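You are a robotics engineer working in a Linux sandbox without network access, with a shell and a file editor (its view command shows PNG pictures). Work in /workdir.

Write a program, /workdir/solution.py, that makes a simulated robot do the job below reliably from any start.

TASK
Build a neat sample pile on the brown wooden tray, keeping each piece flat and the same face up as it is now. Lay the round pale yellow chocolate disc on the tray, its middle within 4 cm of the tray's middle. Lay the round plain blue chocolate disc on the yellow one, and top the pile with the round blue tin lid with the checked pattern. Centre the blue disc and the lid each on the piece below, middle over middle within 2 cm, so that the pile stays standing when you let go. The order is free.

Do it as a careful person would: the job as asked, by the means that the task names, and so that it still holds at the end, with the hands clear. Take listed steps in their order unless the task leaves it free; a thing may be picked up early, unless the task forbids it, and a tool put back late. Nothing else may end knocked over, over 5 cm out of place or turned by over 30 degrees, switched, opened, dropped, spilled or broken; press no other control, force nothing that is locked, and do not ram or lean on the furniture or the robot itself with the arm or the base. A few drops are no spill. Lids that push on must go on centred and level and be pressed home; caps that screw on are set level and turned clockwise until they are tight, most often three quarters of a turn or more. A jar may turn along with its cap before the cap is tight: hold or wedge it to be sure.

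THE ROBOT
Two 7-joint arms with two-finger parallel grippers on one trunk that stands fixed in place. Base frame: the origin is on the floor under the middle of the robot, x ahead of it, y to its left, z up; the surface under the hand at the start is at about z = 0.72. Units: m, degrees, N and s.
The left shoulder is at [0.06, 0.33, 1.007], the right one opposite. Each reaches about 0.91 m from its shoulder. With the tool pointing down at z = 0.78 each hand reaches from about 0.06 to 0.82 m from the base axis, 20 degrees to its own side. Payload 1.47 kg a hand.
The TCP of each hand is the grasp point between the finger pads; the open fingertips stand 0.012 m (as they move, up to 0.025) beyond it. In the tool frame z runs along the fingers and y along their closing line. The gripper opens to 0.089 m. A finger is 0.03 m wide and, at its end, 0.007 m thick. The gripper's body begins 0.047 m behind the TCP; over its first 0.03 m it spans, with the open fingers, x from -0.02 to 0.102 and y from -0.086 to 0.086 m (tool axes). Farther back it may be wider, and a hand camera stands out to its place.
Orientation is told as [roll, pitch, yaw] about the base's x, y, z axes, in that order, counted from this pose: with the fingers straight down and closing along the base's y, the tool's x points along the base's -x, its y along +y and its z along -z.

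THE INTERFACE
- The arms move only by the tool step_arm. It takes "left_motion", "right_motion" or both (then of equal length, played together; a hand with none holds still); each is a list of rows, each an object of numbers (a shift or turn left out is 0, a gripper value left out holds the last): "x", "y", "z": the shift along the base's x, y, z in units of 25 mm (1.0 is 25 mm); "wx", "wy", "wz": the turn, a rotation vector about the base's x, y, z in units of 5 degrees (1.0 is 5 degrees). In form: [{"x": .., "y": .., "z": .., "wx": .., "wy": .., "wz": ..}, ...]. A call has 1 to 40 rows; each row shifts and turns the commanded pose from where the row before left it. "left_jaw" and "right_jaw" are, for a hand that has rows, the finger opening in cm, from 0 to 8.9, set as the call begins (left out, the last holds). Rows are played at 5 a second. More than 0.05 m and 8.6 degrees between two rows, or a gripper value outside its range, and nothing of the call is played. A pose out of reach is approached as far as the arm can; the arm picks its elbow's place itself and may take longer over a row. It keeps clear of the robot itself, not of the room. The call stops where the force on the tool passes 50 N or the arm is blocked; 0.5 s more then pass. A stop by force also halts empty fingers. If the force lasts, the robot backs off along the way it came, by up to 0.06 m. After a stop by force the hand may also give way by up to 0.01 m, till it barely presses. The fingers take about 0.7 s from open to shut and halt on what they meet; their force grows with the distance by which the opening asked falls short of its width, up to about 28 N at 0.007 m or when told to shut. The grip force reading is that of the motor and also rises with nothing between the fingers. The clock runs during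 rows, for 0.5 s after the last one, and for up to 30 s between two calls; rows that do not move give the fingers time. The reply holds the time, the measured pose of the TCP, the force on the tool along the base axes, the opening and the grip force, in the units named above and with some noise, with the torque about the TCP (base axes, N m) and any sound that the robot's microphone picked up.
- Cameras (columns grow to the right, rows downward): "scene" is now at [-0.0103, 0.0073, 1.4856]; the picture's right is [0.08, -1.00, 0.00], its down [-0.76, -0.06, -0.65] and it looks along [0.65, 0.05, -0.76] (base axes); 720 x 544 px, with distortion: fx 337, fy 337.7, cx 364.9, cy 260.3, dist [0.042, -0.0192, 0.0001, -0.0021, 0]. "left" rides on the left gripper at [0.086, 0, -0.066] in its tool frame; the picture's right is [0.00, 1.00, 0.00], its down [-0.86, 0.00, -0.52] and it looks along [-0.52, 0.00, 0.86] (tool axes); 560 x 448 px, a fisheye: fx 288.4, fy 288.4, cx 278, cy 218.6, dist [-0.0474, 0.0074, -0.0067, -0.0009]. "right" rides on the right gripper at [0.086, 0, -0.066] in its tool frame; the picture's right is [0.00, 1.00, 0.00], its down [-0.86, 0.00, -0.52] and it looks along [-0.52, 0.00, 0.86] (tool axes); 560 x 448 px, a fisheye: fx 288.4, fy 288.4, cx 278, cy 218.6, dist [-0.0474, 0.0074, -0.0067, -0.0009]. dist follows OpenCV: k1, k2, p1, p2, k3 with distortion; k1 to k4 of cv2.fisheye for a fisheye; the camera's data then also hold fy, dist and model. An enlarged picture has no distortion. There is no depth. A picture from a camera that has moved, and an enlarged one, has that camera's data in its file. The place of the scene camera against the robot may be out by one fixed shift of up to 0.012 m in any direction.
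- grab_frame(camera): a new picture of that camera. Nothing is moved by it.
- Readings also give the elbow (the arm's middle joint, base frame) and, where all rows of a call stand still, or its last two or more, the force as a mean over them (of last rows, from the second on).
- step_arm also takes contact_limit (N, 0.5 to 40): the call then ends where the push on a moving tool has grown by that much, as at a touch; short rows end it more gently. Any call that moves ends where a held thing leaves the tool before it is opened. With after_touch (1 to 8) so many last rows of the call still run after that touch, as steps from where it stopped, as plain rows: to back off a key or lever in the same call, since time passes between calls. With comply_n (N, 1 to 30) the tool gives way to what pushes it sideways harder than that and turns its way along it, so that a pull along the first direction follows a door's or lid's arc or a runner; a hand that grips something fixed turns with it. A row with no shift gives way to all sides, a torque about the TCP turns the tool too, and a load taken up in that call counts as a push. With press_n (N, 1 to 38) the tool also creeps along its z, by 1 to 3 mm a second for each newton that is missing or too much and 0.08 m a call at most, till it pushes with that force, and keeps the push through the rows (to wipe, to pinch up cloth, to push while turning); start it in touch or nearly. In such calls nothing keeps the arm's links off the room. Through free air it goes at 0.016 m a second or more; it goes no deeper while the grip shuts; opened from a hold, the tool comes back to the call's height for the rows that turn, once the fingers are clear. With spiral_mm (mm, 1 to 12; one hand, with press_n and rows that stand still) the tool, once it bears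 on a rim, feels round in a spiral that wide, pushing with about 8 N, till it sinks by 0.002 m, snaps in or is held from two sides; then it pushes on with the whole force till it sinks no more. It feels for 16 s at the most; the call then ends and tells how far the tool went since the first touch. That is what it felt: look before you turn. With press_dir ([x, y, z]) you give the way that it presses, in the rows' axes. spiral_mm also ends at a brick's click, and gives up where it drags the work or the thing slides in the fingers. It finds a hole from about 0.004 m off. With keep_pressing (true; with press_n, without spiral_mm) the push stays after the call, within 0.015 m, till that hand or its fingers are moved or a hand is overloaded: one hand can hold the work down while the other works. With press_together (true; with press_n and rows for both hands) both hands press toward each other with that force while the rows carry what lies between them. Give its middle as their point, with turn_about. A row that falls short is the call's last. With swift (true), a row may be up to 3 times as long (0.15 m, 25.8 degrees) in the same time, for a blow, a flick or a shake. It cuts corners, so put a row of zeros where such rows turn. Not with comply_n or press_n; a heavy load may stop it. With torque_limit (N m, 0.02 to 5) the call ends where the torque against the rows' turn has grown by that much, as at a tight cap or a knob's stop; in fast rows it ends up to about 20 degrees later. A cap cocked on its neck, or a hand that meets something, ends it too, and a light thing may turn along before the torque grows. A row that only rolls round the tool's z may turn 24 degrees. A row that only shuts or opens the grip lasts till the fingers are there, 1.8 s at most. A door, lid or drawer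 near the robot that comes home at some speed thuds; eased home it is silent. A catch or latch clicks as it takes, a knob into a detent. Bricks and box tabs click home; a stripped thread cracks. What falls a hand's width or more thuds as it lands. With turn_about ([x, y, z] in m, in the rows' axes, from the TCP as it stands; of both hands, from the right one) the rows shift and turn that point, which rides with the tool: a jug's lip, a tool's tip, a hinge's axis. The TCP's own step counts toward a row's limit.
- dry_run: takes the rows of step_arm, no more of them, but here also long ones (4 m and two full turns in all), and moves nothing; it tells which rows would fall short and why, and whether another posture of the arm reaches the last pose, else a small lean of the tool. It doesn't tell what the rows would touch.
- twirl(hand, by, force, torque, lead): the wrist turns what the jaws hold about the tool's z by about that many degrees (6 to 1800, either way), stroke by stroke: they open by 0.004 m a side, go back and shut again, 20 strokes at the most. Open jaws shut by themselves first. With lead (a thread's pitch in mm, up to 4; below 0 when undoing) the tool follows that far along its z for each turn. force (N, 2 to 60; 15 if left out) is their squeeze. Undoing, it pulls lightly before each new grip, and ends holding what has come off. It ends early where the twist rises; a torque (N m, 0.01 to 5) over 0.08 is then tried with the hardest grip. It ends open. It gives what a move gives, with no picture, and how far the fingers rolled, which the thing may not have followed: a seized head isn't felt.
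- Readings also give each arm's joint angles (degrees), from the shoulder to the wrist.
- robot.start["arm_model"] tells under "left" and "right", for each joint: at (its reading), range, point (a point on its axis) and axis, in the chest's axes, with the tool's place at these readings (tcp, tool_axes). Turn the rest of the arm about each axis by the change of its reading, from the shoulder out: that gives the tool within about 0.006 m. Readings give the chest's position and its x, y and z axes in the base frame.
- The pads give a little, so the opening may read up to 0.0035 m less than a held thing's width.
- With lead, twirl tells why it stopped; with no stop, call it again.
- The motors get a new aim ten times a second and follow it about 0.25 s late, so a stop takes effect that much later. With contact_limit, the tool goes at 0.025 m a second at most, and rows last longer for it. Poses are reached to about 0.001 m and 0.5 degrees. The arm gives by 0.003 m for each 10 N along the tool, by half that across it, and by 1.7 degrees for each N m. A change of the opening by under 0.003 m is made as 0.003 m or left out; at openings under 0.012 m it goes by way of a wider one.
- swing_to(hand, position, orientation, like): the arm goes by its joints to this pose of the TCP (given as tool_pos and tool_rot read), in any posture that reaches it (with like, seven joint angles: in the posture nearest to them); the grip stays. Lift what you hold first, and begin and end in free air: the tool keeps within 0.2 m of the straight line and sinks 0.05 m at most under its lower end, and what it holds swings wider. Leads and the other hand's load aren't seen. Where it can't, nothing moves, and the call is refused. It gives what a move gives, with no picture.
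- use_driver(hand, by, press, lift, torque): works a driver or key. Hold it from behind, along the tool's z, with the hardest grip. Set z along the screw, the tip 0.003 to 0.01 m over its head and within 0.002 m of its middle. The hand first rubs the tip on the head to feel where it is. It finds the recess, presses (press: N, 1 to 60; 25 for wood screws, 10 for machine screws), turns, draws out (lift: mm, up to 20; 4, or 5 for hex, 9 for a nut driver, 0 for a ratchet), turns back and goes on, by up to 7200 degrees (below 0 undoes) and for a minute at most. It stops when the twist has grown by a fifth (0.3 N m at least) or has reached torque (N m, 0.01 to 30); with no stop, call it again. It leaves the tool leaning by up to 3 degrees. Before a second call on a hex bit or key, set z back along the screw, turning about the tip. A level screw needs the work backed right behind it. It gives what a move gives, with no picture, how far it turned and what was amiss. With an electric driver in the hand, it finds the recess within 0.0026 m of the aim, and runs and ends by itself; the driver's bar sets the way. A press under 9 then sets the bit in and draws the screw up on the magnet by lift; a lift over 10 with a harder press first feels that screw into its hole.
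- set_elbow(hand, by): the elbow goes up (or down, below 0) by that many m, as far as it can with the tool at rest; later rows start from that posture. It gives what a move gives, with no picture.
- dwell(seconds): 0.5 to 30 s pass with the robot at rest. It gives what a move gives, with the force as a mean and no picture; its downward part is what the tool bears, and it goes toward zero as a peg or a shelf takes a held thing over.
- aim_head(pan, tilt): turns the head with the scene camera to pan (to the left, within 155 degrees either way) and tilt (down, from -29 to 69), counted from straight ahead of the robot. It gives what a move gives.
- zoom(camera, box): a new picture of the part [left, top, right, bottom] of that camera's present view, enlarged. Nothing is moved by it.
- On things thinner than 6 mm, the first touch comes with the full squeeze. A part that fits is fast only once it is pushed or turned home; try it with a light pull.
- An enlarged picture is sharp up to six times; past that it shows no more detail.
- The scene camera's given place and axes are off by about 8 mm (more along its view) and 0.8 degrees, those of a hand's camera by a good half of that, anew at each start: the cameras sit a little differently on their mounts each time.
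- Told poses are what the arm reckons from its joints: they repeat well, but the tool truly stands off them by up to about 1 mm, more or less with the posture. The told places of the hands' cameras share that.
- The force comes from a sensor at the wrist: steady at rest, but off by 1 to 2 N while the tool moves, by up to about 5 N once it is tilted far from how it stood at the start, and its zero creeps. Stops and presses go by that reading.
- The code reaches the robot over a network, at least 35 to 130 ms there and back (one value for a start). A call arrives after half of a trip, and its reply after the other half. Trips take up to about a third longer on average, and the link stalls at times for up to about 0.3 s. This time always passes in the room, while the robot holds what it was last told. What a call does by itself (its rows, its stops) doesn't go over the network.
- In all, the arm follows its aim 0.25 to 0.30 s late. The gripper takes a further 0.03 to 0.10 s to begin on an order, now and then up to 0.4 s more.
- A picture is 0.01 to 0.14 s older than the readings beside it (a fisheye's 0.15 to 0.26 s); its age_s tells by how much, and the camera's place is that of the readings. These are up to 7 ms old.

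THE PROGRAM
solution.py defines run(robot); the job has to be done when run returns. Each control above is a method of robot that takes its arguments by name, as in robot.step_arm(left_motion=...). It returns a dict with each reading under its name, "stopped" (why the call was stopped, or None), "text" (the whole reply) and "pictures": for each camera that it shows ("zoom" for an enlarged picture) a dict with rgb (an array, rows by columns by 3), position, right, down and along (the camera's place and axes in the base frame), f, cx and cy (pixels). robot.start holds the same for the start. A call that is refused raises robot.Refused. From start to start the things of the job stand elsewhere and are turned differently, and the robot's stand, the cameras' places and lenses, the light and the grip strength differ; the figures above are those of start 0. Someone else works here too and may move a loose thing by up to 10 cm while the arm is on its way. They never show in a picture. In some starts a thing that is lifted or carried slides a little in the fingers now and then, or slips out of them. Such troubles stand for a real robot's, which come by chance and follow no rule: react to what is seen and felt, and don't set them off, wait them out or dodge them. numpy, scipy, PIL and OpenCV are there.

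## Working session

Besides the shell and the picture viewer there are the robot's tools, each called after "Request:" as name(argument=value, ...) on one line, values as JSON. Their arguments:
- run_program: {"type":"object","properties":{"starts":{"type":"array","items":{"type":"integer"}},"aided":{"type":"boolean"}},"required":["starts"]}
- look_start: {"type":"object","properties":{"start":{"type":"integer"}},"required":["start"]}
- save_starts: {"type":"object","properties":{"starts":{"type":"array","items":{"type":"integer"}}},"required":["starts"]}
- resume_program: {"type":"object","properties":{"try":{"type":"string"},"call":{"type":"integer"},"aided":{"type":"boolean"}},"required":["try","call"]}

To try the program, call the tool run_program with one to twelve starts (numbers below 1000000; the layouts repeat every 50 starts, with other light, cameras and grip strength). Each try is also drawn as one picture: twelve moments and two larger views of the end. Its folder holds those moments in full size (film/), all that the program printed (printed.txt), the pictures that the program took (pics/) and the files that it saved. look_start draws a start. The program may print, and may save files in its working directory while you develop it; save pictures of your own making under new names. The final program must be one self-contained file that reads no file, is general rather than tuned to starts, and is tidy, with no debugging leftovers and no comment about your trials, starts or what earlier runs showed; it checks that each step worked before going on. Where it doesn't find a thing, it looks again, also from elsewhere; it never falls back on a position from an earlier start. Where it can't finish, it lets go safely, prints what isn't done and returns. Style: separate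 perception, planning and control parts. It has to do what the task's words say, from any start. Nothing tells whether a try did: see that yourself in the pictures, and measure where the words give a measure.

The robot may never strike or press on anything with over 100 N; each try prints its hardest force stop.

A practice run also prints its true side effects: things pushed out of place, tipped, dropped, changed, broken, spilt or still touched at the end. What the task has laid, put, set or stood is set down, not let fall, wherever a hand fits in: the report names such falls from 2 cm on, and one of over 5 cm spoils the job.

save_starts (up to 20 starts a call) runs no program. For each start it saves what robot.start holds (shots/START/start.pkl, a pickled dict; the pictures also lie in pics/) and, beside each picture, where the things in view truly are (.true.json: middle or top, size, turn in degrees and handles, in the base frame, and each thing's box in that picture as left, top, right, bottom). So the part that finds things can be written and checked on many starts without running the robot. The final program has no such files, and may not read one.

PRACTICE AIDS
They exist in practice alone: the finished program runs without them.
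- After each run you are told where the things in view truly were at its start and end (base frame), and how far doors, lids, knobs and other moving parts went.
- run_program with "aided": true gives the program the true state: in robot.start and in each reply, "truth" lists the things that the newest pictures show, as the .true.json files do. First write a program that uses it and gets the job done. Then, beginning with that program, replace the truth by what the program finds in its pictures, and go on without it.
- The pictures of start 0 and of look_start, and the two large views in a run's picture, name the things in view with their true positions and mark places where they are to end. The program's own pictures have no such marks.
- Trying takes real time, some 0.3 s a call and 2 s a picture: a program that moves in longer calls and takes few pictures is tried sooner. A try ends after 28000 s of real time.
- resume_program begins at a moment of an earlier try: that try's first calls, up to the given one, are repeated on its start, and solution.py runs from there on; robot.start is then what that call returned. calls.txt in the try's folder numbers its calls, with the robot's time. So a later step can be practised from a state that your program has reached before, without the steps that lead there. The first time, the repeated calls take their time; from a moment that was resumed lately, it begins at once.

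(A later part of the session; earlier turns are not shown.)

Request:
run_program(starts=[0], aided=true)

```text
start 0: the program ran to its end; ended at 231 s after 99 calls; force stops 0; side effects: none; picture: runs/004_start0/film.png
truly, at the start (base frame, m): chocolate disc middle [0.497, -0.09, 0.725], turned -34.0 degrees; walnut tray top [0.867, -0.165, 0.729], turned -173.0 degrees; chocolate disc middle [0.442, 0.15, 0.725], turned 170.0 degrees; tin lid middle [0.377, -0.158, 0.725], turned 96.0 degrees; wooden pen holder middle [0.682, -0.458, 0.77], turned 70.0 degrees; coin dish middle [0.516, -0.501, 0.728], turned 91.0 degrees; flask cap middle [0.635, -0.641, 0.919], turned 96.0 degrees
truly, at the end (base frame, m): chocolate disc middle [0.852, -0.168, 0.734], turned -51.0 degrees; walnut tray top [0.867, -0.165, 0.729], turned -173.0 degrees; chocolate disc middle [0.851, -0.168, 0.745], turned 130.0 degrees; tin lid middle [0.852, -0.168, 0.748], turned 78.0 degrees; pot lid middle [0.565, -0.793, 0.938], turned 68.0 degrees; flask cap middle [0.635, -0.641, 0.919], turned 96.0 degrees; steel water pot middle [0.575, -0.768, 0.822], turned 68.0 degrees; tea flask middle [0.635, -0.641, 0.822], turned 96.0 degrees; coin dish middle [0.516, -0.501, 0.728], turned 91.0 degrees
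truly, parts that move: milk chocolate stock box lid turns from 0 (shut) to 150 (open) degrees: -0 at the start, -0 to -0 on the way, -0 at the end; matcha chocolate stock box lid turns from 0 (shut) to 150 (open) degrees: -0 at the start, -0 to -0 on the way, -0 at the end; nut chocolate stock box lid turns from 0 (shut) to 150 (open) degrees: -0 at the start, -0 to -0 on the way, -0 at the end; till paper cover turns from 0 (shut) to 105 (open) degrees: -0 at the start, -0 to -0 on the way, -0 at the end; dated stock box lid turns from 0 (shut) to 150 (open) degrees: -0 at the start, -0 to -0 on the way, -0 at the end
al', [0.867, -0.165, 0.729], None) ('cho', [0.851, -0.168, 0.745], 0) ('tin', [0.769, -0.186, 0.769], 1)
    find_rim ('tin lid', array([ 0.7701, -0.1859,  0.7747]))
    find_rim ('blue disc', array([ 0.8522, -0.1678,  0.7494]))
88 t206.2 r [deliver carry] [0.8542, -0.1674, 0.7812] [-0.1, 30.2, -168.7] F[-0.1, -0.1, 0.1] op 0.0864 26.9 j[-143, -82, 117, 50, 79, 46, -26] 
89 PIC right ('cho', [0.852, -0.168, 0.734], 0) ('wal', [0.867, -0.165, 0.729], None) ('cho', [0.851, -0.168, 0.745], 0) ('tin', [0.851, -0.168, 0.766], 0)
    find_rim ('tin lid', array([ 0.851 , -0.1684,  0.7724]))
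90 t208.3 r [deliver set_down] [0.856, -0.1671, 0.7758] [-0.1, 30.2, -168.7] F[0.0, -0.1, 0.3] op 0.0864 26.3 j[-144, -83, 117, 48, 79, 46, -26] 
91 t212.7 r [deliver set_down feel_down] [0.8557, -0.1671, 0.7632] [-0.1, 30.2, -168.7] F[0.2, 0.1, 1.4] op 0.0864 25.9 j[-144, -84, 118, 48, 79, 45, -26] stopped in row 16 (right hand): the force on the tool changed by as much as was asked; the commanded pose now 
92 t214.2 r [set_down release set_jaw] [0.8557, -0.1671, 0.7633] [-0.2, 30.2, -168.7] F[-0.2, 0.1, 0.5] op 0.089 0.1 j[-144, -84, 118, 48, 79, 45, -26] 
93 t216.7 r [deliver set_down] [0.8558, -0.1675, 0.7749] [-0.1, 30.2, -168.7] F[0.0, -0.1, 0.1] op 0.089 0.1 j[-144, -83, 117, 48, 79, 46, -26] 
94 t218.5 r [set_down] [0.8556, -0.168, 0.7954] [-0.1, 30.2, -168.7] F[0.0, 0.1, 0.1] op 0.089 0.1 j[-143, -81, 116, 50, 79, 47, -26] 
95 t220.8 r [locate travel] [0.8057, -0.177, 0.848] [-0.1, 30.2, -168.7] F[-0.2, 0.2, 0.1] op 0.089 0.1 j[-130, -69, 114, 73, 80, 48, -35] 
96 PIC right ('cho', [0.852, -0.168, 0.734], 0) ('wal', [0.867, -0.165, 0.729], None) ('cho', [0.851, -0.168, 0.745], 0) ('tin', [0.852, -0.168, 0.748], 0)
    find_rim ('tin lid', array([ 0.8526, -0.1671,  0.7562]))
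97 t223.3 r [inspect_tray travel] [0.8179, -0.1738, 0.8988] [-0.2, 29.7, -168.2] F[-0.1, 0.1, 0.2] op 0.089 0.0 j[-132, -67, 111, 67, 75, 54, -31] 
98 PIC right ('cho', [0.852, -0.168, 0.734], 0) ('wal', [0.867, -0.165, 0.729], None) ('cho', [0.851, -0.168, 0.745], 0) ('tin', [0.852, -0.168, 0.748], 0)
    find_tray Tray(xy=array([ 0.866, -0.164]), yaw=np.float64(97.0), doubt=np.float64(0.0028284271247461927))
    find_rim ('yellow disc', None)
    find_rim ('blue disc', None)
    find_rim ('tin lid', array([ 0.8525, -0.1673,  0.7563]))
99 t230.8 r [park travel] [0.3176, -0.6985, 1.0503] [0.1, 9.9, 125.3] F[0.1, 0.2, 0.5] op 0.089 0.1 j[-127, -31, 58, 118, 30, 71, -24] 
the pile stands on the tray
```

```bash
cd /workdir; cat > show.sh <<'E'
#!/bin/bash
# compact log: show.sh RUN [from] [to]
sed -e 's/stopped in row \([0-9]*\) (.* hand): the force on the tool changed.*/TOUCH/' -e "s/np.float64//g; s/array//g; s/'//g; s/, / /g; s/ None)/)/g; s/(wal [^)]*) *//" -e 's/F\[[^]]*\] //' runs/$1*/printed.txt | awk -v a=${2:-0} -v b=${3:-9999} '{if($1+0>0)n=$1+0; if(n>=a&&n<=b)print}' | cut -c1-${4:-170}
E
chmod +x show.sh; ./show.sh 004 0 88
```

```text
1 t2.0 l [make_ready] [0.4473 0.1187 1.0799] [0.0 0.0 0.0] op 0.089 0.0 j[33 -7 -4 106 0 80 -150] 
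2 t5.9 l [make_ready] [0.3178 0.6991 1.05] [0.1 9.8 -124.7] op 0.089 0.1 j[-52 -13 -2 120 0 63 0] 
3 t7.7 r [make_ready] [0.5002 -0.2338 1.0799] [0.0 0.0 0.0] op 0.089 0.1 j[99 -25 -70 103 -24 86 -147] 
4 t11.6 r [make_ready] [0.3183 -0.6989 1.05] [-0.1 9.9 124.7] op 0.089 0.1 j[-53 -13 -1 120 0 63 0] 
6 PIC scene (cho [0.497 -0.09 0.725] 0) (cho [0.442 0.15 0.725] 0) (tin [0.377 -0.158 0.725] 0)
    find_tray Tray(xy=([ 0.89  -0.144]) yaw=(97.0) doubt=(0.004472135954999584))
    find_rim (yellow disc ([ 0.5092 -0.0728  0.7302]))
    find_rim (blue disc ([0.4542 0.1699 0.7298]))
    find_rim (tin lid ([ 0.3859 -0.1436  0.7303]))
7 t20.6 r [inspect_tray travel] [0.8395 -0.1559 0.899] [0.1 30.2 -166.9] op 0.089 0.1 j[0 54 21 60 -24 38 11] 
8 PIC right (cho [0.497 -0.09 0.725] 0) (cho [0.442 0.15 0.725] 0) (tin [0.377 -0.158 0.725] 0)
    find_mount_error [-0.0019  0.0012  0.0035 -0.0014 -0.0023 -0.0023]
    find_tray Tray(xy=([ 0.868 -0.164]) yaw=(97.0) doubt=(0.0028284271247461927))
    find_rim (yellow disc)
    find_rim (blue disc)
    find_rim (tin lid)
    plan_move (yellow disc Move(side=right lean=30 goal=Place(xy=([ 0.8526 -0.1672]) level=1) onto_pile=True))
9 t28.5 r [locate travel] [0.4688 -0.0973 0.8197] [0.0 29.8 -150.3] op 0.089 0.0 j[34 9 -16 145 -61 -8 52] 
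10 PIC right (cho [0.497 -0.09 0.725] 0) (cho [0.442 0.15 0.725] 0) (tin [0.377 -0.158 0.725] 0)
    find_rim (yellow disc ([ 0.4966 -0.0894  0.7322]))
    plan_move (yellow disc Move(side=right lean=30 goal=Place(xy=([ 0.8526 -0.1672]) level=1) onto_pile=True))
    plan_heading 0
11 t32.2 r [take travel] [0.4553 -0.112 0.7846] [0.2 30.1 -151.1] op 0.089 0.1 j[67 20 -49 150 -50 -23 48] 
12 PIC right (cho [0.497 -0.09 0.725] 0) (cho [0.442 0.15 0.725] 0) (tin [0.377 -0.158 0.725] 0)
    find_rim (yellow disc ([ 0.4968 -0.0898  0.7316]))
13 t35.6 r [take straddle] [0.4983 -0.089 0.7555] [0.2 30.1 -151.1] op 0.089 0.0 j[56 30 -38 138 -52 -24 53] 
14 t37.3 r [take straddle set_jaw] [0.4984 -0.089 0.7556] [-0.1 29.7 -151.3] op 0.0829 0.0 j[54 30 -37 138 -53 -23 54] 
15 t41.4 r [take straddle feel_down] [0.4986 -0.0886 0.7403] [0.1 30.1 -151.1] op 0.0829 0.5 j[58 35 -40 137 -50 -28 53] TOUCH
16 t43.5 r [take straddle] [0.4986 -0.0894 0.7443] [0.2 30.2 -151.1] op 0.0829 0.0 j[57 34 -40 138 -50 -27 53] 
17 PIC right (cho [0.497 -0.09 0.725] 0) (cho [0.442 0.15 0.725] 0) (tin [0.377 -0.158 0.725] 0)
    find_rim (yellow disc ([ 0.4971 -0.0896  0.7308]))
18 t45.4 r [take grip set_jaw] [0.4985 -0.0894 0.7445] [0.3 30.2 -151.1] op 0.0707 22.9 j[58 34 -40 138 -50 -27 53] 
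19 t48.2 r [take] [0.4985 -0.0896 0.777] [0.2 30.2 -151.1] op 0.0707 23.3 j[53 25 -36 138 -58 -20 56] 
20 t53.9 r [deliver carry] [0.7699 -0.1838 0.7766] [-0.1 30.2 -168.5] op 0.0707 22.6 j[-8 52 21 87 -46 16 31] 
21 PIC right (cho [0.769 -0.184 0.757] 0) (cho [0.442 0.15 0.725] 0) (tin [0.377 -0.158 0.725] 0)
    find_rim (yellow disc ([ 0.7691 -0.1835  0.7626]))
    find_tray Tray(xy=([ 0.866 -0.164]) yaw=(97.0) doubt=(0.0020000000000000018))
22 t56.9 r [deliver carry] [0.8534 -0.1666 0.7762] [-0.3 29.7 -168.4] op 0.0707 22.6 j[-2 71 26 52 -38 32 16] 
23 PIC right (cho [0.852 -0.167 0.757] 1) (cho [0.442 0.15 0.725] 0) (tin [0.377 -0.158 0.725] 0)
    find_rim (yellow disc ([ 0.8527 -0.1669  0.7624]))
24 t59.4 r [deliver set_down] [0.8532 -0.1669 0.7602] [-0.3 29.7 -168.4] op 0.0707 22.4 j[-1 73 26 51 -38 31 16] 
25 t62.3 r [deliver set_down feel_down] [0.8538 -0.1669 0.7539] [-0.2 29.8 -168.4] op 0.0707 22.8 j[-1 73 25 51 -38 31 16] TOUCH
26 t64.0 r [set_down release set_jaw] [0.8538 -0.1669 0.754] [-0.2 29.8 -168.4] op 0.089 0.0 j[-1 73 25 51 -38 31 16] 
27 t66.4 r [deliver set_down] [0.8534 -0.1667 0.7653] [-0.2 29.7 -168.4] op 0.089 0.0 j[-1 72 26 52 -37 31 16] 
28 t68.3 r [set_down] [0.8535 -0.1669 0.7859] [-0.2 29.7 -168.4] op 0.089 0.1 j[-2 69 26 53 -37 33 16] 
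29 t70.6 r [locate travel] [0.8059 -0.1768 0.8288] [-0.2 29.9 -168.4] op 0.089 0.0 j[-7 53 26 77 -38 26 22] 
30 PIC right (cho [0.852 -0.168 0.734] 0) (cho [0.442 0.15 0.725] 0) (tin [0.377 -0.158 0.725] 0)
    find_rim (yellow disc ([ 0.8524 -0.1674  0.7412]))
31 t73.2 r [inspect_tray travel] [0.8176 -0.1738 0.8984] [0.5 30.3 -168.1] op 0.089 0.0 j[-7 50 29 71 -35 35 18] 
32 PIC right (cho [0.852 -0.168 0.734] 0) (cho [0.442 0.15 0.725] 0) (tin [0.377 -0.158 0.725] 0)
    find_tray Tray(xy=([ 0.866 -0.164]) yaw=(97.0) doubt=(0.0028284271247461927))
    find_rim (yellow disc ([ 0.8525 -0.1673  0.7427]))
    find_rim (blue disc)
    find_rim (tin lid)
    plan_move (blue disc Move(side=right lean=30 goal=Place(xy=([ 0.8525 -0.1673]) level=2) onto_pile=True))
33 t82.0 r [locate travel] [0.4246 0.1311 0.8194] [-0.5 29.7 -128.7] op 0.089 0.1 j[-91 -28 147 120 65 10 -50] 
34 PIC right (cho [0.852 -0.168 0.734] 0) (cho [0.442 0.15 0.725] 0) (tin [0.377 -0.158 0.725] 0)
    find_rim (blue disc ([0.4422 0.1499 0.7271]))
    plan_move (blue disc Move(side=right lean=30 goal=Place(xy=([ 0.8525 -0.1673]) level=2) onto_pile=True))
    plan_heading 0
35 t85.9 r [take travel] [0.4128 0.1133 0.7849] [0.0 29.9 -128.5] op 0.089 0.0 j[-89 -32 147 121 86 9 -68] 
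36 PIC right (cho [0.852 -0.168 0.734] 0) (cho [0.442 0.15 0.725] 0) (tin [0.377 -0.158 0.725] 0)
    find_rim (blue disc ([0.4424 0.1499 0.7271]))
37 t89.2 r [take straddle] [0.4438 0.1513 0.7546] [0.4 30.2 -128.2] op 0.089 0.1 j[-93 -43 147 109 86 12 -65] 
38 t90.9 r [take straddle set_jaw] [0.4438 0.1513 0.7546] [0.4 30.2 -128.2] op 0.0829 0.1 j[-92 -43 147 109 86 12 -65] 
39 t95.0 r [take straddle feel_down] [0.4437 0.1513 0.7402] [0.0 29.9 -128.4] op 0.0829 0.0 j[-93 -45 148 108 89 13 -68] TOUCH
40 t97.0 r [take straddle] [0.4437 0.151 0.7444] [0.0 29.9 -128.5] op 0.0829 0.1 j[-93 -45 148 108 88 13 -67] 
41 PIC right (cho [0.852 -0.168 0.734] 0) (cho [0.442 0.15 0.725] 0) (tin [0.377 -0.158 0.725] 0)
    find_rim (blue disc ([0.442  0.1501 0.7284]))
42 t98.9 r [take grip set_jaw] [0.4436 0.1511 0.7449] [0.0 29.9 -128.9] op 0.071 23.2 j[-93 -45 148 108 88 13 -66] 
43 t101.8 r [take] [0.4432 0.1509 0.7763] [-0.1 29.9 -129.0] op 0.071 22.9 j[-89 -41 143 111 81 15 -60] 
44 t108.9 r [deliver carry] [0.7711 -0.1852 0.7764] [0.3 30.3 -168.1] op 0.071 22.3 j[-132 -62 132 84 76 31 -44] 
45 PIC right (cho [0.852 -0.168 0.734] 0) (cho [0.769 -0.185 0.757] 0) (tin [0.377 -0.158 0.725] 0)
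    find_rim (blue disc ([ 0.7697 -0.1857  0.7589]))
    find_rim (yellow disc ([ 0.8513 -0.1672  0.7405]))
46 t112.0 r [deliver carry] [0.853 -0.1667 0.7804] [-0.2 30.2 -168.4] op 0.071 23.3 j[-145 -78 128 51 68 41 -25] 
47 PIC right (cho [0.852 -0.168 0.734] 0) (cho [0.851 -0.167 0.761] 0) (tin [0.377 -0.158 0.725] 0)
    find_rim (blue disc ([ 0.8513 -0.1676  0.7634]))
48 t114.2 r [deliver set_down] [0.8532 -0.1668 0.7743] [-0.2 30.2 -168.5] op 0.071 22.6 j[-145 -78 128 50 68 41 -25] 
49 t117.5 r [deliver set_down feel_down] [0.8534 -0.1671 0.7641] [-0.1 30.1 -168.4] op 0.071 22.9 j[-146 -80 128 50 69 40 -25] TOUCH
50 t119.1 r [set_down release set_jaw] [0.8534 -0.1671 0.7642] [-0.1 30.2 -168.4] op 0.089 0.2 j[-146 -80 128 50 69 40 -25] 
51 t121.6 r [deliver set_down] [0.8534 -0.1667 0.7756] [-0.1 30.1 -168.4] op 0.089 0.1 j[-145 -78 128 50 69 41 -25] 
52 t123.5 r [set_down] [0.8535 -0.1672 0.7957] [-0.1 30.1 -168.4] op 0.089 0.0 j[-145 -76 127 51 68 43 -25] 
53 t125.7 r [locate travel] [0.804 -0.1765 0.8396] [-0.3 29.8 -168.4] op 0.089 0.0 j[-133 -63 125 74 70 41 -34] 
54 PIC right (cho [0.852 -0.168 0.734] 0) (cho [0.851 -0.168 0.745] 0) (tin [0.377 -0.158 0.725] 0)
    find_rim (blue disc ([ 0.8524 -0.168   0.7484]))
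55 t128.3 r [inspect_tray travel] [0.8158 -0.1746 0.8988] [0.3 29.8 -168.2] op 0.089 0.0 j[-134 -61 121 69 65 48 -29] 
56 PIC right (cho [0.852 -0.168 0.734] 0) (cho [0.851 -0.168 0.745] 0) (tin [0.377 -0.158 0.725] 0)
    find_tray Tray(xy=([ 0.868 -0.164]) yaw=(97.0) doubt=(0.0020000000000000018))
    find_rim (yellow disc)
    find_rim (blue disc ([ 0.8526 -0.1682  0.7495]))
    find_rim (tin lid)
    plan_move (tin lid Move(side=right lean=0 goal=Place(xy=([ 0.41 -0.12]) level=0) onto_pile=False))
57 t136.3 r [locate travel] [0.3572 -0.1599 0.8464] [-0.2 0.2 -150.2] op 0.089 0.0 j[-45 -46 74 148 53 60 -40] 
58 PIC right (cho [0.852 -0.168 0.734] 0) (cho [0.851 -0.168 0.745] 0) (tin [0.377 -0.158 0.725] 0)
    find_rim (tin lid ([ 0.3768 -0.1576  0.7322]))
    plan_move (tin lid Move(side=right lean=0 goal=Place(xy=([ 0.41 -0.12]) level=0) onto_pile=False))
    plan_heading 0
59 t140.4 r [take travel] [0.3385 -0.1784 0.813] [-0.2 0.1 -151.4] op 0.089 0.1 j[-44 -46 78 154 58 55 -42] 
60 PIC right (cho [0.852 -0.168 0.734] 0) (cho [0.851 -0.168 0.745] 0) (tin [0.377 -0.158 0.725] 0)
    find_rim (tin lid ([ 0.3768 -0.158   0.7316]))
61 t143.8 r [take straddle] [0.3499 -0.1727 0.7476] [0.3 -0.2 -151.4] op 0.089 0.1 j[-61 -42 100 151 69 45 -48] 
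62 t147.9 r [take straddle feel_down] [0.35 -0.1733 0.7323] [-0.1 0.0 -151.4] op 0.089 0.1 j[-65 -42 105 150 72 43 -50] TOUCH
63 t151.8 r [take straddle] [0.3765 -0.158 0.7345] [-0.1 0.0 -151.4] op 0.089 0.1 j[-70 -44 107 145 70 45 -49] 
64 PIC right (cho [0.852 -0.168 0.734] 0) (cho [0.851 -0.168 0.745] 0) (tin [0.377 -0.158 0.725] 0)
    find_rim (tin lid ([ 0.3758 -0.1585  0.73  ]))
65 t153.7 r [take grip set_jaw] [0.3765 -0.158 0.7347] [-0.1 0.0 -151.4] op 0.0864 27.0 j[-70 -44 107 145 70 45 -49] 
66 t156.6 r [take] [0.3762 -0.158 0.7664] [-0.2 0.0 -151.4] op 0.0864 26.5 j[-64 -42 98 146 64 48 -45] 
67 t158.8 r [deliver carry] [0.411 -0.1195 0.7664] [0.4 0.0 -149.4] op 0.0864 26.6 j[-72 -45 104 136 62 50 -42] 
68 PIC right (cho [0.852 -0.168 0.734] 0) (cho [0.851 -0.168 0.745] 0) (tin [0.411 -0.119 0.757] 1)
    find_rim (tin lid ([ 0.4105 -0.1201  0.7611]))
69 t161.8 r [deliver set_down] [0.4109 -0.1194 0.7436] [0.4 0.0 -149.4] op 0.0864 26.9 j[-75 -47 109 136 66 48 -44] 
70 t164.6 r [deliver set_down feel_down] [0.4107 -0.1195 0.735] [0.4 0.0 -149.4] op 0.0864 27.1 j[-76 -47 111 135 67 47 -45] TOUCH
71 t166.1 r [set_down release set_jaw] [0.4107 -0.1195 0.7349] [0.4 0.0 -149.4] op 0.089 0.0 j[-76 -47 111 135 67 47 -45] 
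72 t168.5 r [deliver set_down] [0.4108 -0.1192 0.7473] [0.4 0.0 -149.4] op 0.089 0.0 j[-74 -46 109 136 65 48 -44] 
73 t170.4 r [set_down] [0.4111 -0.119 0.7666] [0.4 0.0 -149.4] op 0.089 0.1 j[-72 -45 105 136 62 50 -42] 
74 t172.8 r [locate travel] [0.3809 -0.1382 0.8471] [0.1 -0.1 -148.9] op 0.089 0.0 j[-51 -43 80 142 51 59 -38] 
75 PIC right (cho [0.852 -0.168 0.734] 0) (cho [0.851 -0.168 0.745] 0) (tin [0.411 -0.119 0.725] 0)
    find_rim (tin lid ([ 0.4107 -0.1193  0.7315]))
    plan_move (tin lid Move(side=right lean=30 goal=Place(xy=([ 0.8526 -0.1682]) level=3) onto_pile=True))
76 t177.8 r [locate travel] [0.3695 -0.1439 0.8192] [0.0 30.2 -149.0] op 0.089 0.1 j[-24 -18 73 159 109 8 -86] 
77 PIC right (cho [0.852 -0.168 0.734] 0) (cho [0.851 -0.168 0.745] 0) (tin [0.411 -0.119 0.725] 0)
    find_rim (tin lid ([ 0.4106 -0.1187  0.7317]))
    plan_move (tin lid Move(side=right lean=30 goal=Place(xy=([ 0.8526 -0.1682]) level=3) onto_pile=True))
    plan_heading 0
78 t181.5 r [take travel] [0.37 -0.1427 0.785] [-0.1 30.2 -149.0] op 0.089 0.0 j[-48 -23 96 156 125 14 -99] 
79 PIC right (cho [0.852 -0.168 0.734] 0) (cho [0.851 -0.168 0.745] 0) (tin [0.411 -0.119 0.725] 0)
    find_rim (tin lid ([ 0.4107 -0.1189  0.7315]))
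80 t184.4 r [take straddle] [0.3882 -0.1333 0.7531] [-0.4 29.8 -149.1] op 0.089 0.0 j[-63 -34 110 152 128 24 -98] 
81 t188.3 r [take straddle feel_down] [0.3881 -0.1328 0.7385] [0.3 29.9 -148.7] op 0.089 0.1 j[-65 -38 113 151 131 26 -98] TOUCH
82 t192.2 r [take straddle] [0.4136 -0.1164 0.7398] [-0.1 30.2 -149.0] op 0.089 0.0 j[-70 -41 115 146 128 27 -95] 
83 PIC right (cho [0.852 -0.168 0.734] 0) (cho [0.851 -0.168 0.745] 0) (tin [0.411 -0.119 0.725] 0)
    find_rim (tin lid ([ 0.4109 -0.119   0.7306]))
84 t194.2 r [take grip set_jaw] [0.4136 -0.1165 0.74] [-0.1 30.2 -149.0] op 0.0864 26.4 j[-70 -41 115 146 127 27 -95] 
85 t197.0 r [take] [0.4138 -0.1158 0.7727] [-0.1 30.2 -149.0] op 0.0864 26.2 j[-65 -32 110 148 120 21 -92] 
86 t203.0 r [deliver carry] [0.7724 -0.1845 0.783] [0.3 29.7 -168.0] op 0.0864 26.6 j[-126 -69 119 83 86 40 -44] 
87 PIC right (cho [0.852 -0.168 0.734] 0) (cho [0.851 -0.168 0.745] 0) (tin [0.769 -0.186 0.769] 1)
    find_rim (tin lid ([ 0.7701 -0.1859  0.7747]))
    find_rim (blue disc ([ 0.8522 -0.1678  0.7494]))
88 t206.2 r [deliver carry] [0.8542 -0.1674 0.7812] [-0.1 30.2 -168.7] op 0.0864 26.9 j[-143 -82 117 50 79 46 -26] 
```

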